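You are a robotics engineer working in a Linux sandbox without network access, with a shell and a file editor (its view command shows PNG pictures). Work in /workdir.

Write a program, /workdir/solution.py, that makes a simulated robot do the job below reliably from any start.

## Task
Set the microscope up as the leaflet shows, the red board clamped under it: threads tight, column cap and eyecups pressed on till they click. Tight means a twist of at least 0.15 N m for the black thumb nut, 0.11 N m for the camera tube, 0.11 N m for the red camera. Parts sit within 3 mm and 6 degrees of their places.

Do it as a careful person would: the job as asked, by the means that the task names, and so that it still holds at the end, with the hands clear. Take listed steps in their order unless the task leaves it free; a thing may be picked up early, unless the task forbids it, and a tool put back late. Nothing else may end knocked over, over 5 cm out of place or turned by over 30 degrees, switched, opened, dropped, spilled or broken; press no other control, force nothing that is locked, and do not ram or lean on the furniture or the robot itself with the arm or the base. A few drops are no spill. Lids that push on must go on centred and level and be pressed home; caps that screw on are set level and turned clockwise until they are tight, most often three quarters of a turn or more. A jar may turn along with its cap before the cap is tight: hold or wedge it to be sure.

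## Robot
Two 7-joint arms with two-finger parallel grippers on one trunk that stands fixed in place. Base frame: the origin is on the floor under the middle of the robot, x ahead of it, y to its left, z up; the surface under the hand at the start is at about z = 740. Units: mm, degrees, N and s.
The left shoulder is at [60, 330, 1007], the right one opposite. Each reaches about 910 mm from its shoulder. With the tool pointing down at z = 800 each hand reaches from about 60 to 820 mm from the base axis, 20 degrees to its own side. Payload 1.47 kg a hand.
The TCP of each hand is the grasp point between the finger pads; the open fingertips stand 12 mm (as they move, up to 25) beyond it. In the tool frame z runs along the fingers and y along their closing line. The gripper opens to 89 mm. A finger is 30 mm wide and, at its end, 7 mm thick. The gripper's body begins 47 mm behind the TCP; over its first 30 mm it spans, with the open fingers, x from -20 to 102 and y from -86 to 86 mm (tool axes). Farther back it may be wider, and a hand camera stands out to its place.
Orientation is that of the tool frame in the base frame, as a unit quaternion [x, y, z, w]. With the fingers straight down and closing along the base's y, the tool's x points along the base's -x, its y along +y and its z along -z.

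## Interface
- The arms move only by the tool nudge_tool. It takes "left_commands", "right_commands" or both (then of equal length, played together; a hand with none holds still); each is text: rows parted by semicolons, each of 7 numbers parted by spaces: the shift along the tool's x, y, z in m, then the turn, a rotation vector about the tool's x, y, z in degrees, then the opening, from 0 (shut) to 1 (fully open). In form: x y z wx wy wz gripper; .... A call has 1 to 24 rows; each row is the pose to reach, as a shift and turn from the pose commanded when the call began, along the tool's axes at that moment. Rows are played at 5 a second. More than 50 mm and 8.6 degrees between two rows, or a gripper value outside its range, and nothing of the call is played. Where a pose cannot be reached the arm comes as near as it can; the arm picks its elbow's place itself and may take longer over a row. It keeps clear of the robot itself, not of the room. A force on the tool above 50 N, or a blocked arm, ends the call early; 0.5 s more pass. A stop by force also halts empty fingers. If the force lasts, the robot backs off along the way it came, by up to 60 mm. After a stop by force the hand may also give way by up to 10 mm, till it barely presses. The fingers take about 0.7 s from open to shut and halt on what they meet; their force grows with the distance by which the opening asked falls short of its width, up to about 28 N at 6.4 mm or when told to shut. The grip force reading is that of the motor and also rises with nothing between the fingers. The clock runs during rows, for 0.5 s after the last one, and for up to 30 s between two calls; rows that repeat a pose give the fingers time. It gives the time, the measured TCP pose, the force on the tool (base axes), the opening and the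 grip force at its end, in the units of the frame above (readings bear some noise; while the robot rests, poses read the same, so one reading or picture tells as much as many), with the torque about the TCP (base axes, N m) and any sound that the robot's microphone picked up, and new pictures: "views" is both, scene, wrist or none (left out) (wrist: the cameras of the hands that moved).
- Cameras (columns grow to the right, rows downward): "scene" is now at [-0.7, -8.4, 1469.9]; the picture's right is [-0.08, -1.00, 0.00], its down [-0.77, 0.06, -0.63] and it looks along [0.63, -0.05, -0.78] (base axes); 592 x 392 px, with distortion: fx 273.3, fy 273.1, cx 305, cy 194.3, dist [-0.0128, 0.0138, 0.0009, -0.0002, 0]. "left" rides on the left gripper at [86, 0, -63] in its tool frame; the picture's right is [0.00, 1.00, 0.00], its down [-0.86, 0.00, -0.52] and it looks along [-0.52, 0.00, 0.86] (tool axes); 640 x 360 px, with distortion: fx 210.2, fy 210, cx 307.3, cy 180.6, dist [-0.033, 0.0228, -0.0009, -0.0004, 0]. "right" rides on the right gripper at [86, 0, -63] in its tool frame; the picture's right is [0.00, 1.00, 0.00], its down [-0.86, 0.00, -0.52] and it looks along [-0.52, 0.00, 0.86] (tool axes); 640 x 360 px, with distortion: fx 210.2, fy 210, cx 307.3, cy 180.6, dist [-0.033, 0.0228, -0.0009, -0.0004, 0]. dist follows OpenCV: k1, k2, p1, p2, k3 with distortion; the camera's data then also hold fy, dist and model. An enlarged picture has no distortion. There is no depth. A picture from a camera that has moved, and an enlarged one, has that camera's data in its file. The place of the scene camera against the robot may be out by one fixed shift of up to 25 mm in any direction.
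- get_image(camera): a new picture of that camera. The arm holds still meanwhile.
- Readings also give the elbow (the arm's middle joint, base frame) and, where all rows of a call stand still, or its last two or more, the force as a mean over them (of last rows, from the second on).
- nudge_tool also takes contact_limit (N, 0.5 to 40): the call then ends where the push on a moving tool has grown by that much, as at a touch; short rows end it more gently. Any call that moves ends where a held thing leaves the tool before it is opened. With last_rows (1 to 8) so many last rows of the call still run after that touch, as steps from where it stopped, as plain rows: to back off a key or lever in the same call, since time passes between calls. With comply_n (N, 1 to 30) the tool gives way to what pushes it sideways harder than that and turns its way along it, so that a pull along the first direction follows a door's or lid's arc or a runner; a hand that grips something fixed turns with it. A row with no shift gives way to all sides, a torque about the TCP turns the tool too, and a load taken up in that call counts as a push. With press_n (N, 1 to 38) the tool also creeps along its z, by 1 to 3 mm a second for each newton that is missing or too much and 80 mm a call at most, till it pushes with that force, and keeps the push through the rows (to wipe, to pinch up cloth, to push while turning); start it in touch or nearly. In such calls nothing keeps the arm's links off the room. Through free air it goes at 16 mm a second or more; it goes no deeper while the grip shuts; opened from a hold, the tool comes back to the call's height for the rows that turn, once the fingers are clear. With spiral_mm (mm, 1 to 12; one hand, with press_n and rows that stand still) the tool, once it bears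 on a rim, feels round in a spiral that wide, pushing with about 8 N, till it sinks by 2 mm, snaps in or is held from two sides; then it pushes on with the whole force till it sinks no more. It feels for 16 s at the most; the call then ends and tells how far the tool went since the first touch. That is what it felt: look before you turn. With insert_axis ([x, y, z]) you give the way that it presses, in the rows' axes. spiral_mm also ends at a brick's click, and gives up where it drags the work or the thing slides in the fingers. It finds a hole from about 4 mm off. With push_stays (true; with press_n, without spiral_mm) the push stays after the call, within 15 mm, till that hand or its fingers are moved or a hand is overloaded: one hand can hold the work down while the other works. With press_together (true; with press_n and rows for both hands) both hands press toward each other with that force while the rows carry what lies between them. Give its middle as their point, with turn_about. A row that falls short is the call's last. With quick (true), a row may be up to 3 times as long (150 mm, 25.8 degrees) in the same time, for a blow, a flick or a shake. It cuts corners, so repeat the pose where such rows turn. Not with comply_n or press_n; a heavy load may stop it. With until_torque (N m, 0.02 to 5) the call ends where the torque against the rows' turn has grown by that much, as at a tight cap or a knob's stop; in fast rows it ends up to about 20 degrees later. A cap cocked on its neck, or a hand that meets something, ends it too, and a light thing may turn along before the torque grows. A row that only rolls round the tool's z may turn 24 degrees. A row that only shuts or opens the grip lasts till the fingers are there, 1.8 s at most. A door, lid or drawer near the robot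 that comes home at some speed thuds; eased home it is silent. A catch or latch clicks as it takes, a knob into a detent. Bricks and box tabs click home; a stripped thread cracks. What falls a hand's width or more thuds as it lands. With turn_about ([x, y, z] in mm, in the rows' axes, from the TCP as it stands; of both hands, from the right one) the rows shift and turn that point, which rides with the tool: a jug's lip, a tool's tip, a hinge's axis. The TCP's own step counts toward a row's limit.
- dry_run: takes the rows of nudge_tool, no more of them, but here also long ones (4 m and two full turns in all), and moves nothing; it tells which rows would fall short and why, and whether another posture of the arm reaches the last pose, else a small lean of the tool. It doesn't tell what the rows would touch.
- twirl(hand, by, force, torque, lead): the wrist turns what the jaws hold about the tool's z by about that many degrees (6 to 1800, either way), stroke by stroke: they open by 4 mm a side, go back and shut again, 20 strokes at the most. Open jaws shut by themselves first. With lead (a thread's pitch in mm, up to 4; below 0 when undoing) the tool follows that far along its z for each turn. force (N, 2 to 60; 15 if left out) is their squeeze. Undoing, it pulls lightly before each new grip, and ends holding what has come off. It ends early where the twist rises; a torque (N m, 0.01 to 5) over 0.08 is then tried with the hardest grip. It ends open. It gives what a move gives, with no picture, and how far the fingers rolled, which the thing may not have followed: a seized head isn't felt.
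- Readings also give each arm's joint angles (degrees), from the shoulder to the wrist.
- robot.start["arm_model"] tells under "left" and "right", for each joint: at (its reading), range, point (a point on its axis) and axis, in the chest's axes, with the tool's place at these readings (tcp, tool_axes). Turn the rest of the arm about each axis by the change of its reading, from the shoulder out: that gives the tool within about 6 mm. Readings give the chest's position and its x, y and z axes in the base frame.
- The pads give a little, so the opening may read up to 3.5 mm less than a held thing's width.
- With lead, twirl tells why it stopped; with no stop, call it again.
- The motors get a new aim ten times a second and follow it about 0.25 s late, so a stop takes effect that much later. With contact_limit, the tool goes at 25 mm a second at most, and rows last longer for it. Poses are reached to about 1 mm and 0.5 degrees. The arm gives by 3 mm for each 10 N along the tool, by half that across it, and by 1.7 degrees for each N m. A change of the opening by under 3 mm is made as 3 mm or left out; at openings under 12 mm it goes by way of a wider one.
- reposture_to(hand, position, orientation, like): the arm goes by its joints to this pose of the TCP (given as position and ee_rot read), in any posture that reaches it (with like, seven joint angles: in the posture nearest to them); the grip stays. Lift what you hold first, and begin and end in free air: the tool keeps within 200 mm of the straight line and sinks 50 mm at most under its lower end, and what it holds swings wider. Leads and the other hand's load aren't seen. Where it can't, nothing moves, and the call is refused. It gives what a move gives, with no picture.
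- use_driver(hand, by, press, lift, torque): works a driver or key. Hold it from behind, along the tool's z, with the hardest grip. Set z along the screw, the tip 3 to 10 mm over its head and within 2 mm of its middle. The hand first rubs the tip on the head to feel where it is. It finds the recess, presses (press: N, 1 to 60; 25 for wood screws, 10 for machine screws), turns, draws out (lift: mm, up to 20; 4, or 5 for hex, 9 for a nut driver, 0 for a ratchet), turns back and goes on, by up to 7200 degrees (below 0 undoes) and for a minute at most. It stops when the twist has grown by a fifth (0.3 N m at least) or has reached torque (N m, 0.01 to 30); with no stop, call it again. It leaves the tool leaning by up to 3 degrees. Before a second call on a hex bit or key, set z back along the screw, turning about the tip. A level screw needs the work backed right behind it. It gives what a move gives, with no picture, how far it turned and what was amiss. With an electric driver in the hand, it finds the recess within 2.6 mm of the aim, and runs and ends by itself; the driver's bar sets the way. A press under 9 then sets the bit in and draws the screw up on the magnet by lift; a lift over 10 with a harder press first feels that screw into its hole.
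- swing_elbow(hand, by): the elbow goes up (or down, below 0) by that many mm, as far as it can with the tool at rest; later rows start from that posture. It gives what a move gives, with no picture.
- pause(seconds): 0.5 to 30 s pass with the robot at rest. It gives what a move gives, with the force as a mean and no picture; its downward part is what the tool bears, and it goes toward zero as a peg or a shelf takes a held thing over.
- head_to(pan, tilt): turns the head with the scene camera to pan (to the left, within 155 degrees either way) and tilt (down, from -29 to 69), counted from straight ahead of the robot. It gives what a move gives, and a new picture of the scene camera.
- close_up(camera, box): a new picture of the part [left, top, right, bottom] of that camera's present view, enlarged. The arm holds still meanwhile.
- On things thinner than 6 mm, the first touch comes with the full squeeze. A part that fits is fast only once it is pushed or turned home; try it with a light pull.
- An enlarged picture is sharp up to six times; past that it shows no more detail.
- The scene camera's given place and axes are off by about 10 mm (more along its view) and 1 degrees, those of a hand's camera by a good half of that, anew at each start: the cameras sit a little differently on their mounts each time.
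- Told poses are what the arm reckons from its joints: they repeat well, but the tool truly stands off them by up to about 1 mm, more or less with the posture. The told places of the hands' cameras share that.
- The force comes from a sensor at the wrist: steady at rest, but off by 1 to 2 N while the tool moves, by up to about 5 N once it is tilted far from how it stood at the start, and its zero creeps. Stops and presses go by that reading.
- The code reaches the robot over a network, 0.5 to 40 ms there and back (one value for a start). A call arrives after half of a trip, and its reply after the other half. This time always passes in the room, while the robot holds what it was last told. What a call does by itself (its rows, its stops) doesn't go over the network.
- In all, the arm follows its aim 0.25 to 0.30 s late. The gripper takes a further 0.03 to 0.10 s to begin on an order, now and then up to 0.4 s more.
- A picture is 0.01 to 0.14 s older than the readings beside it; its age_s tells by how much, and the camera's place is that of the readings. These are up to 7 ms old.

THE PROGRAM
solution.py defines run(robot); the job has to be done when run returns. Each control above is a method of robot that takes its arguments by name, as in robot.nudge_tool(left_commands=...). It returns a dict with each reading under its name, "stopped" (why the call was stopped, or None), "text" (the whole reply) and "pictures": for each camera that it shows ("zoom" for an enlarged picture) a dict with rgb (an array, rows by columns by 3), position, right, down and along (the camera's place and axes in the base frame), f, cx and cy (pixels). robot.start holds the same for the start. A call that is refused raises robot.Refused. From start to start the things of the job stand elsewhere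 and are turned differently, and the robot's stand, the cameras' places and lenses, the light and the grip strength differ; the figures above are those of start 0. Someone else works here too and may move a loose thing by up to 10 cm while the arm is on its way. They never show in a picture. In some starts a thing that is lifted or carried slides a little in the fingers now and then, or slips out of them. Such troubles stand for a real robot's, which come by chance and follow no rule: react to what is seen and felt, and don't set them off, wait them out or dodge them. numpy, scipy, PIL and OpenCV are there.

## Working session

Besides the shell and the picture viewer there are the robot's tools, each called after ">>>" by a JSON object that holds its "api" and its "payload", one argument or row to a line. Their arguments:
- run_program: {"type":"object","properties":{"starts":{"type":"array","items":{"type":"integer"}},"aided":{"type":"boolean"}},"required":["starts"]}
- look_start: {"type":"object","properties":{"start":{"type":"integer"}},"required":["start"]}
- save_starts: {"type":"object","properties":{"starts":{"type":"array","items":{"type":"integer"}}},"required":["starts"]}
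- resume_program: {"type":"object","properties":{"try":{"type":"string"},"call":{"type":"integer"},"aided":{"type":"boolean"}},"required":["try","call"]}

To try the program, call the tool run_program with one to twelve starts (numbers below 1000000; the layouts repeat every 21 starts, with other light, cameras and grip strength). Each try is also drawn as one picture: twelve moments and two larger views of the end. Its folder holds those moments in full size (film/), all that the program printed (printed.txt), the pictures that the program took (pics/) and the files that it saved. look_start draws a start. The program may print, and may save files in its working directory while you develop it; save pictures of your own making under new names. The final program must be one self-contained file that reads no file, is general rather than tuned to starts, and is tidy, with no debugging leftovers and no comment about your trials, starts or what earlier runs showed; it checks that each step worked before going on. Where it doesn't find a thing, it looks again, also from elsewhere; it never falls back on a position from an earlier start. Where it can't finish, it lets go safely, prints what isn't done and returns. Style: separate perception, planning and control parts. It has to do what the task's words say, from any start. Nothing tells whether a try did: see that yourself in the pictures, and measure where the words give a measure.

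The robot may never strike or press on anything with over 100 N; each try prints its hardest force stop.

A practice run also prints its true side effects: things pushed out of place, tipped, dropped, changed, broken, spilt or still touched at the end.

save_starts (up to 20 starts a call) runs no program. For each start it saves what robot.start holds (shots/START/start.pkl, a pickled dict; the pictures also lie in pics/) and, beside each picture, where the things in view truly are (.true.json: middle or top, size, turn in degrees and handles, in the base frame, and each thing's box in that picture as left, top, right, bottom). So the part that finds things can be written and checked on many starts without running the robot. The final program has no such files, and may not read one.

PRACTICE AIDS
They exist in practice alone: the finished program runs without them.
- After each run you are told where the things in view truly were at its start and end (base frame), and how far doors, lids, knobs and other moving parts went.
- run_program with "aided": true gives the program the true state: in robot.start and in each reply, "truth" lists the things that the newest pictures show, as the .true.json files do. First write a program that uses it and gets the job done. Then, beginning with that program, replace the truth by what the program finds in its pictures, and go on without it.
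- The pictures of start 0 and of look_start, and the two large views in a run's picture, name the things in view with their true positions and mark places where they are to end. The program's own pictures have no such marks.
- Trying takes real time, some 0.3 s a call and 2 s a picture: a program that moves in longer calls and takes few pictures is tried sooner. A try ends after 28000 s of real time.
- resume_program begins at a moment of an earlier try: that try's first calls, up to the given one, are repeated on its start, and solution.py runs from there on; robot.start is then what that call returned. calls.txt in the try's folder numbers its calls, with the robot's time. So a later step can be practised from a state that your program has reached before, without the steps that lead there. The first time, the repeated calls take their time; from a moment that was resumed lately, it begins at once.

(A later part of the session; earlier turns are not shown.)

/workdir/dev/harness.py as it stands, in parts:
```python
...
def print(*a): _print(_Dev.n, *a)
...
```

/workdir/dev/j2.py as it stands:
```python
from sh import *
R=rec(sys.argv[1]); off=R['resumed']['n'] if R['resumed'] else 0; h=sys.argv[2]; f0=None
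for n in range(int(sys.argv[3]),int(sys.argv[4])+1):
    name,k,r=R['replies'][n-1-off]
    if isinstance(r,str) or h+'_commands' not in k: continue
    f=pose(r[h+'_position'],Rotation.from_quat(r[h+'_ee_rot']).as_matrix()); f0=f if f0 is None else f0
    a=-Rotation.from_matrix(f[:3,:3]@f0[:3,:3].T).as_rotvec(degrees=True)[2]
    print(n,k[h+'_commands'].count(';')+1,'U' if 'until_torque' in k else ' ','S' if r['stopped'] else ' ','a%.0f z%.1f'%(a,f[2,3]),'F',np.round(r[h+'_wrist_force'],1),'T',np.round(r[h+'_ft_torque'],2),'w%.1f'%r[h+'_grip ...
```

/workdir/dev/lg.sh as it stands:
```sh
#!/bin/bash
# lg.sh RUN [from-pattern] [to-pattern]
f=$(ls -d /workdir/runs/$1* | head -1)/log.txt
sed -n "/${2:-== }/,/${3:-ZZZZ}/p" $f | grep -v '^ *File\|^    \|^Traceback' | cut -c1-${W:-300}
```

```bash
cd /workdir/dev; python3 j2.py 018_start0 right 983 1058 | sed 's/  */ /g' | paste - - ; python3 j2.py 018_start5 right 475 518| sed 's/  */ /g' | paste - - 
```

```text
983 2 a-0 z1059.5 F [ 0.5 -0.1 -0.2] T [-0.03 0.1 0.05] w28.8	984 14 S a-1 z1052.1 F [ 1.1 -0.3 1. ] T [-0.06 0.05 0.03] w28.8
985 11 U a90 z1052.2 F [ 0.8 -0.6 -0.5] T [0.05 0.09 0. ] w28.8	986 1 a89 z1051.3 F [ 0.5 -0.3 -0.2] T [0.01 0.05 0.02] w35.9
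987 11 a-0 z1051.9 F [0.2 0. 0.3] T [-0.03 0.06 0.04] w35.9	988 1 a-0 z1052.0 F [ 1.3 -1.2 0.9] T [-0.01 0.07 0.03] w28.8
989 1 a3 z1052.1 F [ 0.4 -1.4 0.6] T [-0.01 0.07 0.03] w28.8	990 1 a6 z1051.9 F [ 0.3 -1.6 0.3] T [0. 0.03 0.06] w28.8
991 1 a9 z1052.0 F [ 0.2 -1.5 0.2] T [0. 0.07 0.06] w28.8	992 1 a12 z1051.9 F [ 0.4 -1. 0.3] T [-0.01 0.1 0.08] w28.8
993 1 a14 z1051.8 F [-0.2 -0.9 0.2] T [0.02 0.08 0.05] w28.8	994 1 a18 z1051.6 F [ 0.2 -0.8 0.3] T [0.02 0.06 0.07] w28.8
995 1 a21 z1051.6 F [-0.4 -1.3 0.1] T [0.03 0.09 0.06] w28.8	996 1 a24 z1051.7 F [-0.6 -1.5 0.1] T [-0.01 0.07 0.04] w28.8
997 1 a27 z1051.6 F [ 0.2 -1.2 0.1] T [0.05 0.06 0.06] w28.8	998 1 a30 z1051.4 F [-0.3 -1.5 -0.5] T [-0.03 0.07 0.02] w28.8
999 1 a33 z1051.4 F [ 0.5 -1.4 -0.4] T [-0.01 0.07 0.05] w28.8	1000 7 U a90 z1050.8 F [-0.5 -1. -1.3] T [ 0.03 0.02 -0.01] w28.8
1001 1 a90 z1051.8 F [ 0.6 -0.4 -0.3] T [0.01 0.06 0. ] w35.9	1002 11 a-0 z1051.0 F [ 0.4 -0.1 0. ] T [-0.01 0.05 0.05] w35.9
1003 1 a-0 z1051.1 F [ 1.6 -1.1 0.5] T [-0.01 -0.03 0.02] w28.8	1004 11 U a90 z1049.9 F [-0.7 -0.3 -1.8] T [0.1 0.05 0.03] w28.8
1005 1 a90 z1050.8 F [ 0.3 -0.2 -0.1] T [0.01 0.04 0.02] w35.9	1006 11 a-0 z1050.8 F [0.4 0.1 0.3] T [-0.04 0.08 0.03] w35.9
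1007 1 a-0 z1050.9 F [ 1.1 -1.3 0.8] T [0. 0.04 0.04] w28.8	1008 11 U a90 z1049.6 F [-1.5 -1.1 -0.9] T [0.05 0.07 0.04] w28.8
1009 1 a90 z1050.5 F [ 0.3 -0.4 -0.5] T [0.01 0.01 0.02] w35.9	1010 11 a-0 z1050.1 F [ 0.4 -0.1 0.1] T [-0.03 0.06 0.05] w35.9
1011 1 a-0 z1050.2 F [ 0.8 -0.6 0.2] T [-0.02 0.05 0.04] w28.8	1012 11 U a90 z1049.3 F [-0.9 -0.6 -1.7] T [0.03 0.1 0.01] w28.8
1013 1 a90 z1050.1 F [ 0.5 -0.4 -0.3] T [0.01 0.04 0.01] w35.9	1014 11 a-0 z1049.4 F [ 0.4 -0.1 0. ] T [-0.03 0.06 0.04] w35.9
1015 1 a-0 z1049.5 F [ 0.6 -0.4 0.4] T [-0.02 0.02 0.03] w28.8	1016 11 U S a14 z1049.1 F [ 0.4 -1.9 -0.1] T [-0.14 -0.12 -0.04] w28.8
1017 1 a17 z1049.1 F [-1.7 1.4 0.2] T [0.06 0.24 0.05] w28.8	1018 1 a20 z1049.0 F [-2.6 1.2 0.2] T [0.05 0.32 0.09] w28.8
1019 1 a23 z1048.7 F [-2.5 1.2 0.1] T [0.08 0.32 0.09] w28.8	1020 1 a26 z1048.9 F [-2.6 1.2 -0.4] T [0.06 0.31 0.09] w28.8
1021 1 a29 z1048.8 F [-2.8 1.2 -1.8] T [0.07 0.28 0.09] w28.8	1022 8 U a90 z1048.2 F [-2.4 0.6 -2.9] T [0.24 0.18 0.04] w28.8
1023 1 a89 z1050.4 F [ 0.4 -0.3 -0.3] T [0. 0.03 0.02] w35.9	1024 11 a-1 z1048.8 F [ 0.5 -0.2 0.3] T [-0.02 0.08 0.05] w35.9
1025 1 a-1 z1048.9 F [0.4 0. 0.6] T [-0.05 0.07 0.04] w28.8	1026 11 U a89 z1048.0 F [-2.5 -0.6 -0.2] T [0.12 0.17 0.03] w28.8
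1027 1 a89 z1049.1 F [ 0.2 -0.5 -0.3] T [0.03 0. 0.03] w35.9	1028 11 a-1 z1048.9 F [ 0.4 -0.2 0. ] T [-0.01 0.05 0.04] w35.9
1029 1 a-1 z1049.1 F [0.5 0. 0.6] T [-0.04 0.02 0.02] w28.8	1030 11 U a89 z1048.2 F [-1.6 -0.1 -0.3] T [0.11 0.09 0.02] w28.8
1031 1 a89 z1049.2 F [ 0.2 -0.3 -0.5] T [-0.01 0. 0.03] w35.9	1032 11 a-1 z1048.7 F [ 0.2 -0.3 0.1] T [-0.01 0.03 0.05] w35.9
1033 1 a-1 z1048.9 F [ 0.4 -0.1 0.6] T [-0.01 0.02 0.04] w28.8	1034 11 U a90 z1047.8 F [-0.2 -0.1 -0.3] T [0.08 0.01 0.07] w28.8
1035 1 a89 z1048.2 F [ 0.3 -0.5 -0.5] T [0.01 0.01 0.03] w35.9	1036 11 a-1 z1047.8 F [ 0.5 -0.4 0.1] T [0. 0.06 0.06] w35.9
1037 1 a-1 z1048.0 F [ 0.8 -0.4 0.7] T [0. 0.06 0.05] w28.8	1038 11 U a90 z1047.2 F [-1.9 0.5 -0.2] T [0.24 0.18 0.01] w28.8
1039 1 a89 z1047.6 F [ 0.3 -0.4 -0.3] T [0.01 0.03 0.02] w35.9	1040 11 a-1 z1047.6 F [0. 0.1 0.1] T [-0.03 0.02 0.02] w35.9
1041 1 a-1 z1047.5 F [-0.4 0.6 0.3] T [-0.02 0.03 0.04] w28.8	1042 1 a2 z1047.4 F [-1.1 -1. 0.1] T [-0.02 0.04 0.06] w28.8
1043 1 a5 z1047.4 F [ 0.7 -0.6 0.4] T [0.01 0.14 0.09] w28.8	1044 1 a8 z1047.2 F [0.1 0. 0.3] T [0.03 0.06 0.08] w28.8
1045 1 a11 z1047.4 F [0.4 0.5 0.3] T [0.04 0.1 0.09] w28.8	1046 1 a14 z1047.1 F [-0.5 -0.3 0.2] T [-0.01 0.09 0.08] w28.8
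1047 1 a18 z1047.0 F [-2.4 -0.2 0. ] T [0.03 0.19 0.09] w28.8	1048 1 a20 z1047.1 F [-1.5 0.9 -2.3] T [0.07 0.15 0.1 ] w28.8
1049 1 a23 z1047.0 F [-1.8 1. -0.4] T [0.03 0.21 0.1 ] w28.8	1050 1 a26 z1047.0 F [-1. 0.3 -0.8] T [0.04 0.12 0.1 ] w28.8
1051 1 a29 z1047.3 F [-1.4 0.9 -2.8] T [0.13 0.15 0.11] w28.8	1052 1 a32 z1047.1 F [-1.8 1.2 -2.2] T [0.08 0.18 0.04] w28.8
1053 1 a35 z1047.2 F [-2.4 0.6 -2.6] T [0.02 0.26 0.06] w28.8	1054 1 a39 z1047.0 F [-2. 0.4 -2.8] T [0.09 0.27 0.08] w28.8
1055 1 a41 z1047.0 F [-2.5 0.8 -3.8] T [0.12 0.15 0.09] w28.8	1056 1 a44 z1046.9 F [-2.5 0.6 -2.4] T [0.15 0.18 0.05] w28.8
1057 1 a48 z1046.9 F [-2.5 1. -1.9] T [0.17 0.13 0.05] w28.8	1058 1 a47 z1048.6 F [ 0.4 -0.2 -0.1] T [0. 0.04 0.03] w35.9
475 2 a-0 z830.5 F [-0.1 -0.3 0.7] T [-0.02 -0.05 -0.01] w23.2	476 14 S a0 z823.0 F [ 0.1 -0.1 1.2] T [0. 0. 0.01] w23.2
477 11 U S a64 z823.0 F [ 2.1 0.3 -0.9] T [0.15 0.05 0.04] w23.2	478 1 a66 z822.9 F [ 1. -0.4 -0.1] T [0.19 0.14 0.06] w23.2
479 1 a69 z822.9 F [ 0.5 -0.2 1. ] T [0.09 0.2 0.06] w23.2	480 1 a72 z823.0 F [ 1.3 -0.2 0.3] T [0.08 0.16 0.09] w23.2
481 1 a75 z823.0 F [ 0.4 -0.2 0.4] T [0.06 0.24 0.08] w23.2	482 1 a78 z822.9 F [ 1.1 -0.4 0. ] T [0.06 0.18 0.09] w23.2
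483 1 a81 z822.9 F [ 0.8 -0.4 0.4] T [0.07 0.21 0.09] w23.2	484 1 a84 z822.8 F [1.2 0.1 0. ] T [0.04 0.19 0.06] w23.2
485 1 a88 z822.9 F [ 0.8 -0.3 0.1] T [0.06 0.21 0.07] w23.2	486 1 a90 z822.8 F [ 1.1 -0.4 0.2] T [0.05 0.18 0.07] w23.2
487 1 a90 z822.8 F [ 0.7 -0.4 0.3] T [0.06 0.11 0.05] w31.5	488 11 a-0 z822.9 F [ 0. -0.2 0.8] T [-0.04 -0.05 0. ] w31.5
489 1 a0 z823.0 F [0.9 0.1 0.8] T [-0.03 -0.02 -0.01] w23.2	490 1 a3 z822.9 F [0.8 0.5 0.4] T [-0.01 -0.03 0. ] w23.2
491 1 a6 z822.9 F [ 0.9 -0.1 0.6] T [-0.02 -0.01 0.02] w23.2	492 1 a9 z822.9 F [-0.1 0.2 0.7] T [-0.01 0. 0.01] w23.2
493 1 a12 z822.8 F [ 0.2 -0.1 1. ] T [-0.01 0.07 0.02] w23.2	494 1 a15 z822.7 F [0.4 0.5 0.6] T [-0.03 0.04 0.02] w23.2
495 10 U S a68 z822.7 F [0.6 0.9 0.3] T [0.05 0.14 0.06] w23.2	496 1 a71 z822.8 F [ 0.5 -0.2 0.3] T [0.07 0.22 0.1 ] w23.2
497 1 a74 z822.7 F [0.2 0. 0.4] T [0.04 0.16 0.08] w23.2	498 1 a77 z822.6 F [0.4 0.3 0.2] T [0.06 0.21 0.08] w23.2
499 1 a80 z822.6 F [ 0.5 -0.2 0.3] T [0.06 0.14 0.07] w23.2	500 1 a83 z822.6 F [0.2 0.6 0.4] T [0.09 0.12 0.08] w23.2
501 1 a86 z822.9 F [0.3 0.3 0.3] T [0.05 0.2 0.05] w23.2	502 1 a89 z822.8 F [0.4 0. 0.2] T [0.07 0.12 0.06] w23.2
503 1 a89 z822.9 F [ 0.7 -0.4 0.2] T [0.07 0.1 0.05] w31.5	504 11 a0 z821.9 F [ 0. -0.4 0.6] T [ 0. -0.04 0. ] w31.5
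505 1 a0 z823.5 F [1.3 0.6 2.4] T [-0.02 -0.05 -0.03] w23.2	506 1 a3 z823.5 F [0.6 0.2 3.7] T [-0.04 -0.03 0.01] w23.2
507 1 a6 z823.5 F [0.3 0.2 3.6] T [-0.01 -0.03 0.02] w23.2	508 1 a9 z823.5 F [0.3 0. 3.8] T [-0.04 -0.01 0.03] w23.2
509 1 a12 z823.4 F [ 0.4 -0.1 3.7] T [-0.04 0. 0.03] w23.2	510 1 a15 z823.6 F [0.7 0.6 3.2] T [-0.05 0.1 0.03] w23.2
511 10 U a90 z822.8 F [0.3 0. 1.5] T [0.08 0.12 0.08] w23.2	512 1 a90 z822.4 F [ 0.7 -0.4 0.4] T [0.06 0.12 0.05] w31.5
513 11 a0 z822.2 F [-0.1 -0.3 0.5] T [ 0. -0.04 0. ] w31.5	514 1 a0 z822.3 F [0.1 0.1 1.4] T [-0.04 -0.06 -0.01] w23.2
515 1 a3 z822.3 F [0.1 0. 0.9] T [-0.03 -0.05 0.01] w23.2	516 1 a6 z822.3 F [-0.1 0. 1. ] T [ 0.04 -0.08 0.01] w23.2
517 1 a9 z822.5 F [0. 0. 0.8] T [-0.03 -0.02 0.03] w23.2	518 1 a9 z822.5 F [ 0.1 -0.1 0.8] T [-0.04 -0.01 0.01] w31.5
```

```bash
cd /workdir/dev; grep -il "crack" ../runs/*/log.txt ../runs/*/printed.txt 2>/dev/null; ls -d ../runs/*; python3 - <<'E'
import pickle
R=pickle.load(open('/workdir/runs/018_start0/rec.pkl','rb'))
for name,k,r in R['replies']:
    if not isinstance(r,str) and 'mean' in r.get('text',''):
        print(k); print(r['text']); print([x for x in r]); break
E
grep -l "== camera" ../runs/01[0-7]*/log.txt
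```

```text
../runs/002_start1
../runs/003_start1
../runs/004_start1
../runs/005_start1
../runs/006_start8
../runs/007_start0
../runs/007_start1
../runs/007_start2
../runs/007_start3
../runs/007_start4
../runs/007_start5
../runs/007_start6
../runs/007_start7
../runs/007_start8
../runs/007_start9
../runs/008_start10
../runs/008_start11
../runs/008_start12
../runs/008_start13
../runs/008_start14
../runs/008_start15
../runs/008_start16
../runs/008_start17
../runs/008_start18
../runs/008_start19
../runs/009_start1
../runs/010_start1
../runs/011_start1
../runs/012_start0
../runs/013_start0
../runs/013_start1
../runs/014_start0
../runs/014_start1
../runs/015_start1
../runs/016_start1
../runs/017_start0
../runs/017_start1
../runs/017_start8
../runs/017_start9
../runs/018_start0
../runs/018_start1
../runs/018_start2
../runs/018_start3
../runs/018_start4
../runs/018_start5
../runs/018_start8
../runs/018_start9
{'right_commands': '0.00000 0.00000 0.00000 0.00000 0.00000 0.00000 0.00000'}
time: 169.7
left_position: [300.3, 480.4, 1059.8]
left_ee_rot: [-0.499, 0.867, -0.001, -0.002]
left_wrist_force: [0.0, -0.1, 0.1]
left_mean force: [-0.12, -0.01, -0.09]
left_ft_torque: [0.01, -0.01, 0.0]
left_grip_width: 88.8
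left_grip_force: 0.1
left_joint angles: [-134.5, 65.8, 138.6, 131.0, -38.2, 104.5, -105.6]
left_elbow: [-91.1, 534.1, 1163.1]
right_position: [657.2, -296.0, 766.8]
right_ee_rot: [0.715, 0.696, -0.049, 0.048]
right_wrist_force: [-0.8, 0.2, 0.9]
right_mean force: [-0.1, -0.23, 0.38]
right_ft_torque: [-0.11, 0.1, -0.04]
right_grip_width: 52.1
right_grip_force: 27.4
right_joint angles: [-31.6, 53.1, 49.3, 91.4, -53.2, 62.2, -52.4]
right_elbow: [298.2, -429.2, 1156.0]
right joints allow a turn about the tool's z of: [290.0, -130.0]
chest position: [0.0, -0.0, 1006.9]
chest axes: [[1.0, 0.0, 0.0], [0.0, 1.0, 0.0], [0.0, 0.0, 1.0]]
head pan, tilt: [-4.8, 50.8]
['stopped', 'text', 'time', 'left_position', 'left_ee_rot', 'left_wrist_force', 'left_mean force', 'left_ft_torque', 'left_grip_width', 'left_grip_force', 'left_joint angles', 'left_elbow', 'right_position', 'right_ee_rot', 'right_wrist_force', 'right_mean force', 'right_ft_torque', 'right_grip_width', 'right_grip_force', 'right_joint angles', 'right_elbow', "right joints allow a turn about the tool's z of", 'chest position', 'chest axes', 'head pan, tilt', 'pictures']
../runs/017_start0/log.txt
../runs/017_start1/log.txt
../runs/017_start8/log.txt
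```

```bash
cd /workdir/dev; W=260 ./lg.sh 018_start8 "== board" | grep -v "^  #\|mounts" | head -30; grep -n "lie board\|" ../runs/018_start8/log.txt | grep -c . ; W=200 ./lg.sh 018_start0 "== zoom" "== head" | grep -v "^  #\|mounts" 
```

```text
== board  call 54  real 246s
 plan 1.8s board right w34 g0/0.0 (563,-236,753 l0 r102 o48)>(601,-38,776 l0 r118 o41)
 refit board True (563.8 -236.5 755.0) tilt 0.0 d (0.6 0.3 0.0) a0.2 q(0.92 0.91) shot 18
 refit board True (563.7 -236.9 755.0) tilt 0.0 d (-0.1 -0.4 0.0) a0.0 q(0.89 0.94) shot 19
 !! TROUBLE it slipped out of the fingers
 stand True base (602.4 -39.7 739.8 0.0 -0.0 -0.0) q(0.58) shot 29
 survey 3s True 24 leaflet(939 -262 870) t0; tray(524 -330 749) t0; rest(667 351 749) t0; nest(527 181 751) t0; sleeve(646 176 795) t0; camera(655 -404 762) t0; lamp(794 -231 786) t0; eyecup(421 -331 747) t0; lamp(783 -325 786) t0; eyecup(434 -139 747) t0; cla
 plan 1.0s board None
 plan 1.0s board None
 plan 1.0s board None
 plan 1.1s board None
 refit board True (567.2 -140.4 762.0) tilt 0.0 d (-0.3 0.9 0.0) a0.1 q(0.93 0.91) shot 40
 plan 1.4s board None
 plan 1.3s board None
 plan 1.6s board None
 plan 1.7s board None
 !! TROUBLE it is not found, or no hand can take it
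 stand True base (601.3 -39.0 739.9 -0.0 -0.0 -0.0) q(0.50) shot 52
 survey 1s True 24 leaflet(939 -262 870) t0; tray(524 -330 749) t0; rest(667 351 749) t0; nest(527 181 751) t0; sleeve(646 176 795) t0; camera(655 -404 762) t0; lamp(794 -231 786) t0; eyecup(421 -331 747) t0; lamp(783 -325 786) t0; eyecup(434 -139 747) t0; cla
 plan 1.4s board None
 plan 1.8s board None
 plan 1.2s board None
 plan 1.2s board None
 plan 1.3s board None
 plan 1.2s board None
 plan 1.2s board None
 plan 1.1s board None
 !! TROUBLE it is not found, or no hand can take it
 stand True base (601.7 -39.3 739.8 -0.0 -0.0 0.1) q(0.57) shot 76
 survey 2s True 24 leaflet(939 -262 870) t0; tray(524 -330 749) t0; rest(667 351 749) t0; nest(527 181 751) t0; sleeve(646 176 795) t0; camera(655 -404 762) t0; lamp(794 -231 786) t0; eyecup(421 -331 747) t0; lamp(783 -325 786) t0; eyecup(434 -139 747) t0; cla
213
== zoom  call 503  real 1315s
 plan 0.8s zoom left w46 g27/1.5 (813,146,740 l27 r152 o60)>(600,-91,861 l28 r227 o53)
 refit zoom True (817.7 142.0 793.7) tilt 0.0 d (-0.6 0.0 -0.0) a0.1 q(0.72 0.66) shot 154
 refit zoom True (818.1 142.6 793.7) tilt 0.0 d (0.4 0.6 -0.0) a0.0 q(0.59 0.70) shot 155
 !! TROUBLE it slipped out of the fingers
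 stand True base (599.0 -93.9 739.9 -0.0 -0.0 1.6) q(0.45) shot 165
 survey 1s True 24 leaflet(927 -310 870) t0; tray(516 -390 747) t0; rest(688 296 749) t0; nest(569 138 752) t0; camera(745 -552 762) t0; eyecup(455 -114 747) t0; tube(664 -301 754) t90; eyepiece(464 3
 plan 1.0s zoom left w46 g34/2.1 (717,146,764 l59 r138 o53)>(599,-93,861 l34 r298 o53)
 refit zoom False (687.7 188.7 779.7) tilt 79.3 d (0.0 0.0 0.0) a0.0 q(0.28 0.52 0.49 0.35 0.29 0.23 0.35 0.52 0.51) shot 176
 !! TROUBLE it is not where it was
 stand True base (598.4 -93.3 740.1 -0.0 -0.0 1.4) q(0.46) shot 188
 survey 8s True 24 leaflet(927 -310 870) t0; tray(516 -390 747) t0; rest(688 296 749) t0; nest(569 138 752) t0; camera(745 -552 762) t0; eyecup(455 -114 747) t0; tube(664 -301 754) t90; eyepiece(464 3
 plan 1.1s zoom left w46 g34/2.1 (718,146,764 l53 r274 o60)>(599,-93,861 l34 r118 o53)
 refit zoom True (687.9 186.8 768.9) tilt 81.7 d (1.3 -3.4 -2.1) a3.2 q(0.74 0.73 0.42) shot 201
 plan 1.0s zoom left w46 g42/2.4 (718,142,765 l51 r280 o60)>(599,-93,861 l41 r115 o53)
 refit zoom True (687.8 186.4 768.9) tilt 81.7 d (-0.1 -0.4 -0.0) a0.3 q(0.68 0.40) shot 202
 refit zoom True (686.2 189.2 768.8) tilt 81.7 d (-1.6 2.8 -0.1) a1.2 q(0.68 0.48) shot 203
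 held True (-4.1 0.1 -0.1 0.1 1.3 -0.1) q(0.71) shot 204
 stand True base (598.0 -92.3 740.0 0.0 0.0 1.1) q(0.52) shot 206
 placed arm (-0.7 0.2 -0.3 -0.1 0.3 0.1) q(0.65) shot 207
 lower left 0.1
 insert True (-0.1 0.4 0.1)
 placed zoom (0.6 -0.1 -1.0 0.0 -0.6 0.0) q(0.60) shot 208
 check felt (-0.2 1.1 0.0 0.3 0.1 -0.1) seen (0.4 1.0 -1.0 0.3 -0.5 -0.1) at (604.5 -91.2 915.5)
== head  call 602  real 1481s
```

```bash
cd /workdir; cat src/40_search.py
```

```text
# =====================================================================================
# Perception: finding things by their paints
# =====================================================================================

# For each paint: its ranges of brightness, blueness and redness, measured from the table's colour.
PAINTS = {
    'table': ((-0.60, 0.60), (-0.10, 0.08), (-0.15, 0.15)),
    'dark': ((-9.00, -0.58), (-0.15, 0.60), (-0.25, 0.30)),
    'gloss': ((-9.00, -0.33), (0.20, 0.50), (-0.25, 0.30)),
    'pale': ((-0.65, 2.00), (0.06, 0.28), (-0.15, 0.20)),
    'metal': ((-0.80, 2.00), (-0.10, 0.40), (-0.15, 0.20)),
    'grey': ((-0.70, 0.30), (0.25, 0.45), (-0.10, 0.20)),
    'glass': ((-0.90, 0.30), (0.36, 0.90), (-0.10, 0.25)),
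    'red': ((-1.60, 0.40), (-1.50, 0.10), (0.35, 9.00)),
    'blue': ((-1.60, 0.50), (0.70, 9.00), (-0.50, 0.50)),
    'print': ((-9.00, 1.00), (0.07, 0.30), (-0.15, 0.20))}
PAINT_BLUR = (0.2, 0.06, 0.1)


def tones(rgb, table_colour):
    red, green, blue = np.moveaxis(np.log(rgb / table_colour + 0.05), -1, 0)
    brightness = (red + green + blue) / 3
    return np.array([brightness, blue - red - 0.1 * brightness.clip(min=-0.3), red + blue - 2 * green], np.float32)


def table_colour_of(views):
    """The commonest colour of the table's level in the middle of the robot's reach."""
    grid = np.array(list(product(range(430, 830, 10), range(-500, 500, 10), [TABLE])))
    colours = []
    for view in views:
        pixels = view.project(grid)
        columns, rows = pixels[view.holds(pixels)].astype(int).T
        colours.append(cv2.blur(view.rgb, (5, 5))[rows, columns])
    colours = np.vstack(colours).astype(float)
    warmth = np.log((colours[:, 0] + 5) / (colours[:, 2] + 5))
    bright = colours.mean(axis=1) > 0.75 * np.percentile(colours.mean(axis=1), 60)
    near = np.abs(warmth - np.percentile(warmth[bright], 75)) < 0.06
    return np.median(colours[bright & near], axis=0)


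class Evidence:
    """How well each paint fits each pixel of a view, and how well what has been found explains it."""

    SHRINK = 2

    def __init__(self, view, outline=None):
        self.view = view
        small = cv2.resize(view.rgb, tuple(view.size // self.SHRINK), interpolation=cv2.INTER_AREA)
        self.tones = tones(cv2.GaussianBlur(small.astype(np.float32), (0, 0), 0.5), view.camera.table_colour)
        self.tones[0] -= self.usual(0, self.match('table'), 40)
        self.fits = np.array([self.match(paint) for paint in PAINTS])
        self.explained, self.tray = np.maximum(self.backdrop('table'), 0.3), self.backdrop('grey')
        self.fit('metal')[:] *= 0.85 - 0.3 * self.explained
        self.fit('dark')[:] = np.maximum(self.fit('dark'), 0.9 * self.fit('gloss'))
        self.depth = np.full(self.explained.shape, np.inf, np.float32)
        self.depth[[0, -1]] = self.depth[:, [0, -1]] = 0
        if outline is not None:
            self.explained[~self.patch(outline)] = 1.0
        for body in view.cover:
            self.explain(body)

    def match(self, paint):
        return np.prod([np.clip(np.minimum(tone - low, high - tone) / blur + 0.5, 0, 1)
                        for tone, (low, high), blur in zip(self.tones, PAINTS[paint], PAINT_BLUR)], axis=0)

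    def usual(self, index, weight, reach):
        """The weighted mean of one tone round each pixel."""
        def smooth(image):
            return cv2.blur(cv2.blur(image, (reach, reach)), (reach, reach))
        mean = np.sum(weight * self.tones[index]) / (weight.sum() + 100)
        return (smooth(weight * self.tones[index]) + 0.02 * mean) / (smooth(weight) + 0.02)

    def backdrop(self, paint):
        """How much each pixel looks like the even surface of this paint round it, or like a shadow on it."""
        brighter, bluer = (self.tones[index] - self.usual(index, self.fit(paint), 30) for index in (0, 1))
        misfit = (brighter / np.where(brighter > 0, 0.25, 0.4)) ** 2 + (bluer / 0.08) ** 2
        return np.exp(-misfit ** 2) * self.fit(paint)

    def fit(self, paint):
        return self.fits[list(PAINTS).index(paint)]

    def patch(self, points):
        """The pixels inside the convex hull of the points."""
        mask = np.zeros(self.explained.shape, np.uint8)
        pixels = (self.view.project(points) + 0.5) / self.SHRINK - 0.5
        hull = cv2.convexHull(np.round(pixels.clip(-2e4, 2e4) * 4).astype(np.int32))
        return cv2.fillConvexPoly(mask, hull, 1, shift=2) > 0

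    def explain(self, body):
        """Enters a body that has been found, so that nothing else is seen in it or behind it."""
        for solid in body.shape.solids:
            corners = carry(body.frame, solid.corners())
            depths = carry(inverse(self.view.frame), corners)[:, 2]
            if depths.max() < 10:
                continue
            inside = self.patch(corners)
            around = cv2.dilate(inside.astype(np.uint8), np.ones((5, 5), np.uint8)) > 0
            fit = {'print': 1.0 - 0.4 * self.fit('dark'), 'grey': self.tray}.get(solid.paint, self.fit(solid.paint))
            self.explained[around] = np.maximum(self.explained, fit)[around]
            if not solid.bore or solid.high - solid.low > 2 * solid.bore:
                self.depth[inside] = np.minimum(self.depth[inside], depths.max())

    def gains(self, probe, frames):
        """Area (mm2) by which the probe at each frame explains more of the view, and its area in view."""
        gain, area = np.zeros((2, len(frames)))
        view, (height, width) = self.view, self.explained.shape
        into = inverse(view.frame)
        centres = frames[:, :3, :3] @ probe.centre + frames[:, :3, 3]
        depths = carry(into, centres)[:, 2]
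        border = -0.7 * probe.radius * view.focal / np.maximum(depths, 1)[:, None]
        shown = np.flatnonzero(view.holds(view.project(centres), border) & (depths > 20))
        lens = np.array([[view.focal, 0, view.middle[0] + 0.5], [0, view.focal, view.middle[1] + 0.5], [0, 0, 1]])
        lens[:2] /= self.SHRINK
        for chunk in np.array_split(shown, len(shown) * len(probe.paints) // 100000 + 1):
            column, row, depth = ((lens @ into[:3] @ frames[chunk]).astype(np.float32) @ probe.points).swapaxes(0, 1)
            depth = np.maximum(depth, 1)
            pixel = ((row / depth).clip(0, height - 1).astype(np.int32) * width
                     + (column / depth).clip(0, width - 1).astype(np.int32))
            sight = np.einsum('nij,ni->nj', frames[chunk, :3, :3], view.eye - centres[chunk])
            weight, front = probe.weights[(sight @ Probe.SIGHTS.T).argmax(axis=1)], self.depth.take(pixel)
            better = self.fits.take(pixel + probe.paints * (height * width)) - self.explained.take(pixel)
            gain[chunk] = np.sum(weight * better * (depth < front), axis=1)
            area[chunk] = np.sum(weight * (front > 0), axis=1)
        return gain, area


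class Probe:
    """A sample of a shape's surface, with the area that each point shows toward each side."""

    SIGHTS = unit([(np.cos(2.4 * k) * np.sqrt(1 - z * z), np.sin(2.4 * k) * np.sqrt(1 - z * z), z)
                   for k, z in enumerate(np.linspace(-0.99, 0.99, 120))])

    def __init__(self, shape, count):
        points, normals, paints = shape.skin
        names, totals = np.unique(paints, return_counts=True)
        quotas = np.minimum(np.ceil(count * np.sqrt(totals) / np.sqrt(totals).sum()), totals).astype(int)
        chosen = np.concatenate([self.spread(np.flatnonzero(paints == name), points + 3 * normals, quota)
                                 for name, quota in zip(names, quotas)])
        points, normals = points[chosen], normals[chosen]
        areas = np.repeat(totals / quotas, quotas) * shape.spacing ** 2
        facing = (self.SIGHTS @ normals.T).clip(min=0)
        for sight, row in zip(self.SIGHTS, facing):
            row[row > 0] *= ~shape.hides((points + 0.5 * normals)[row > 0], shape.centre + 1e4 * sight)
        self.weights = (facing * areas).astype(np.float32)
        self.points = np.c_[points, np.ones(len(points))].T.astype(np.float32)
        self.paints = np.array([list(PAINTS).index(paint) for paint in paints[chosen]], np.int32)
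        self.centre, self.radius = shape.centre, shape.radius

    @staticmethod
    def spread(indices, points, count):
        """Some of the indices whose points lie far apart."""
        chosen, distance = [], np.full(len(indices), np.inf)
        for _ in range(count):
            chosen.append(indices[distance.argmax()])
            distance = np.minimum(distance, np.linalg.norm(points[indices] - points[chosen[-1]], axis=1))
        return chosen

    def score(self, frames, evidence):
        """For each frame: the area newly explained in a typical view, and its share of the area shown."""
        gain, area = np.sum([item.gains(self, frames) for item in evidence], axis=0)
        whole = self.weights.sum(axis=1).mean()
        share = gain / (area + 0.7 * whole)
        return share * whole, share


probe_of = lru_cache(maxsize=None)(Probe)


def climb(shape, frame, evidence, spread, settle=None, axes=np.eye(3), points=400):
    """The frame, searched round the given one within the spread, at which the shape explains most pixels."""
    probe, chance = probe_of(shape, points), np.random.default_rng(0)
    middle, scatter = np.zeros(6), np.diag(np.array(spread, float))
    evidence = [item for item in evidence if item.gains(probe, frame[None])[1][0] > 0]
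    for _ in range(10):
        steps = chance.normal(size=(80, len(scatter))) @ scatter
        twists = middle + steps * (np.arange(80) > 0)[:, None]
        frames = np.tile(frame, (len(twists), 1, 1))
        frames[:, :3, :3] = Rotation.from_rotvec(twists[:, 3:] @ axes.T, degrees=True).as_matrix() @ frame[:3, :3]
        centres = carry(frame, shape.centre) + twists[:, :3] @ axes.T
        frames[:, :3, 3] = centres - frames[:, :3, :3] @ shape.centre
        if settle:
            lowest = (frames[:, 2, :3] @ shape.hull.T).min(axis=1) + frames[:, 2, 3]
            frames[:, 2, 3] += lowest.clip(*settle) - lowest
        pixels = np.zeros(len(frames))
        for item in evidence:
            pixels += item.gains(probe, frames)[0] / item.view.pixel_size(centres) ** 2
        best = np.argsort(-pixels)[:12]
        scatter = np.vstack([0.5 * np.linalg.qr(scatter, mode='r'), (twists[best] - middle) / 4])
        middle = twists[best[:6]].mean(axis=0)
    return frames[best[0]]


def sweep(kind, rest, evidence, outline, others, count):
    """A few distinct places inside the outline at which a thing of this kind may lie in this attitude."""
    def scatter(yaws, spots):
        frames = np.array([turn(Z, yaw) @ rest for yaw in yaws]).repeat(len(spots), axis=0)
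        frames[:, :3, 3] += np.tile(spots, (len(yaws), 1))
        return frames

    step = np.clip(kind.shape.radius / 7, 4, 14)
    low, high = outline.min(axis=0), outline.max(axis=0)
    spots = np.array(list(product(*(np.arange(low[k], high[k], step) for k in (0, 1)), np.add(TABLE, kind.perches))))
    spots = spots[inside(outline, spots) > 5]
    for other in others:
        spots[other.distance(spots * (1, 1, 0) + (TABLE + DECK - 3) * Z) < 0, 2] = TABLE + DECK + 3
        spots = spots[other.distance(spots + 12 * Z) > 0]
    span = 360 / kind.symmetry if abs(rest[2, 2]) > 0.99 else 360
    yaws = np.arange(0, span, 12 if span > 15 else 15) if kind.loose else np.arange(-30, 31, 6)
    rough = probe_of(kind.shape, 40).score(scatter(yaws[::5], spots), evidence)[0]
    rough = np.where(rough == 0, -np.inf, rough).reshape(-1, len(spots)).max(axis=0)
    frames = scatter(yaws, spots[np.argsort(-rough)[:250]])
    scores = probe_of(kind.shape, 200).score(frames, evidence)[0]
    centres = frames[:, :3, :3] @ kind.shape.centre + frames[:, :3, 3]
    turns = np.array(kind.turns)[:, :3, :3]
    chosen = []
    while len(chosen) < count and scores.max() > -np.inf:
        best = scores.argmax()
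        chosen.append(frames[best])
        alike = np.einsum('nij,kij->nk', frames[:, :3, :3], frames[best, :3, :3] @ turns).max(axis=1) > 2.4
        scores[alike & (np.linalg.norm(centres - centres[best], axis=1) < 5 * step)] = -np.inf
    return chosen


@dataclass
class Guess:
    thing: Thing
    gain: float = 0.0
    share: float = 0.0
    support: float = 0.0
    poise: float = 1.0

    LIKELY, FAIR, SURE, CLEAR = 0.2, 0.28, 0.38, 0.5

    def weigh(self, evidence):
        (self.gain,), (self.share,) = probe_of(self.thing.shape, 400).score(self.thing.frame[None], evidence)
        return self

    def prop(self, others):
        """Discounts a guess that is out of balance, the more if it has nothing to lean on."""
        points = carry(self.thing.frame, probe_of(self.thing.shape, 200).points[:3].T)
        near = [other for other in others if np.linalg.norm(other.centre - points[0]) < other.shape.radius + 150]
        leans = any(other.distance(points).min() < 4 for other in near)
        self.poise = np.interp(self.thing.kind.unrest(self.thing.frame), (3, 8), (1, 0.9 if leans else 0.5))
        return self

    @property
    def odds(self):
        return self.poise * (1 - 0.2 * min(self.thing.kind.oddness(self.thing.frame) / 30, 1))

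    @property
    def merit(self):
        return self.gain * max(self.support - 0.1, 0.01) * self.odds


def views_of(body, evidence, most=4):
    """The views that show the body largest and nearest to their middle."""
    def worth(view):
        off = np.abs(view.project(body.centre) / view.size - 0.5).max()
        return (1.2 - off) / view.pixel_size(body.centre)
    views = [item.view for item in evidence if item.gains(probe_of(body.shape, 50), body.frame[None])[1][0] > 0]
    return sorted(views, key=worth, reverse=True)[:most]


def variants(kind, frame, evidence, tipped):
    """Guesses near the frame that suit the paints: with its tilt, a little off it and, if asked, far off it."""
    if not kind.loose:
        level = TABLE + kind.shape.hull[:, 2].min()
        return [Guess(Thing(kind, climb(kind.shape, frame, evidence, (9, 9, 0, 0, 0, 4), (level, level))))]
    middle, lowest = pose(carry(frame, kind.shape.centre)), carry(frame, kind.shape.hull)[:, 2].min()
    starts = [(frame, 0), (frame, 14)]
    starts += [(middle @ turn(turn(Z, side)[:3, 0], 35) @ inverse(middle) @ frame, 10) for side in range(0, 360, 60) if tipped]
    return [Guess(Thing(kind, climb(kind.shape, start, evidence, (3, 3, 3, tilt, tilt, 7), (TABLE, max(TABLE + 15, lowest + 12)))))
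            for start, tilt in starts]


def best_of(guesses, evidence, others):
    """Fits the edges of each guess, and gives the one that suits the views best."""
    for guess in guesses:
        thing = guess.thing
        slack = (3, 3, 2, 4, 4, 8) if thing.kind.loose else (8, 8, 0.5, 0.1, 0.1, 4)
        sightings = [(thing, view) for view in views_of(thing, evidence)]
        guess.support = fit_edges(sightings, [FreeBody([thing], slack)], others, COARSE_TO_FINE[thing.kind.loose:])
        thing.frame = thing.kind.righted(thing.frame)
        guess.weigh(evidence).prop(others)
    return max(guesses, key=lambda guess: guess.merit)


def best_guess(kind, evidence, outline, others, thorough):
    """The place that suits a thing of this kind best, by its paints and then by its edges."""
    guesses = [Guess(Thing(kind, pose()))]
    for rest in kind.rests:
        usual = kind.oddness(rest) < 5
        if usual or thorough:
            frames = sweep(kind, rest, evidence, outline, others, (4, 10)[thorough] if usual else 1)
            for rank, frame in enumerate(frames):
                guesses += variants(kind, frame, evidence, thorough and usual and rank < 2)
    guesses.sort(key=lambda guess: -guess.weigh(evidence).gain * guess.odds)
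    least = guesses[0].gain * (0 if thorough else 0.5)
    return best_of([guess for guess in guesses[:30 if thorough else 6] if guess.gain >= least], evidence, others)


def find_things(kinds, evidence, outline, known=()):
    """Finds one thing for each of the kinds where it can, those that explain most first."""
    wanted, found, guesses, doubtful = list(kinds), [], {}, set()
    hopes = dict.fromkeys(wanted, np.inf)
    while wanted:
        kind = max(wanted, key=lambda kind: guesses[kind].merit if kind in guesses else 0.6 * hopes[kind])
        guess = guesses.pop(kind, None)
        if guess and guess.support < Guess.SURE and kind.loose and kind not in doubtful:
            doubtful.add(kind)
        elif guess:
            wanted.remove(kind)
            if guess.share > 0.02 and guess.support > Guess.LIKELY:
                found.append(guess)
                for item in evidence:
                    item.explain(guess.thing)
                guesses = {kind: other for kind, other in guesses.items()
                           if other.weigh(evidence).gain >= hopes[kind] - 0.25 * abs(hopes[kind])}
        else:
            others = [*known, *(item.thing for item in found)]
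            guesses[kind] = best_guess(kind, evidence, outline, others, kind in doubtful)
            hopes[kind] = guesses[kind].gain
    return found


def table_outline(evidence):
    """Points all round the part of the table that the views show."""
    xs, ys = np.arange(250, 1200, 5.0), np.arange(-1000, 1000, 5.0)
    grid = np.stack(np.broadcast_arrays(xs[:, None], ys, TABLE), axis=-1)
    seen = np.zeros(grid.shape[:2], np.uint8)
    for item in evidence:
        pixels = (item.view.project(grid) / item.SHRINK).astype(np.float32)
        seen |= cv2.remap(item.fit('table'), pixels, None, cv2.INTER_NEAREST) > 0.8
    seen = cv2.morphologyEx(seen, cv2.MORPH_OPEN, np.ones((5, 5), np.uint8))
    _, labels = cv2.connectedComponents(cv2.morphologyEx(seen, cv2.MORPH_CLOSE, np.ones((3, 3), np.uint8)))
    top = grid[labels == np.bincount(labels[seen > 0]).argmax()]
    return top[ConvexHull(top[:, :2]).vertices]


def calibrate_mount(views):
    """Sets the mount of the views so that the fingers appear where they are; gives the share of edges that agree."""
    mount, told, fingers = views[0].mount, views[0].told, views[0].cover[0]
    views = [view.uncovered() for view in views]
    shifts = np.array(list(product(np.arange(-13, 13.5), np.arange(-13, 13.5), np.arange(-20, 21, 1.5))), np.float32)
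    mount[:], contrast = pose(), np.zeros(len(shifts))
    for view in views:
        dark = cv2.GaussianBlur(Evidence(view).fit('dark'), (0, 0), 1.5)
        _, points, _, outward, _ = visible_edges(fingers, view)
        points, outward = carry(fingers.frame, points), outward @ fingers.frame[:3, :3].T
        free = ~fingers.hides(view.eye + 3 * (points + 0.6 * outward - view.eye), view.eye)
        for side in SIDES:
            local = carry(inverse(told), (points - 0.8 * side * outward)[free]).astype(np.float32) - shifts[:, None]
            pixels = (view.middle + view.focal * local[..., :2] / local[..., 2:]) / Evidence.SHRINK
            contrast += side * cv2.remap(dark, pixels.astype(np.float32), None, cv2.INTER_LINEAR,
                                         borderMode=cv2.BORDER_REPLICATE).sum(axis=1)
    tries = []
    for depth, first in product((0, -1.5, 1.5, -3, 3), (0, 1)):
        level = np.flatnonzero(shifts[:, 2] == np.clip(shifts[contrast.argmax(), 2] + depth, -20, 19))
        mount[:] = pose(shifts[level[contrast[level].argmax()]])
        stages = ((2.0, 0.8), (1.2, 0.4), (0.8, 0.2), (0.6, 0.1))[first:]
        tries.append((fit_edges([(fingers, view) for view in views], [FreeMount(mount)], (), stages), mount.copy()))
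    support, mount[:] = max(tries, key=lambda item: item[0])
    return support
```

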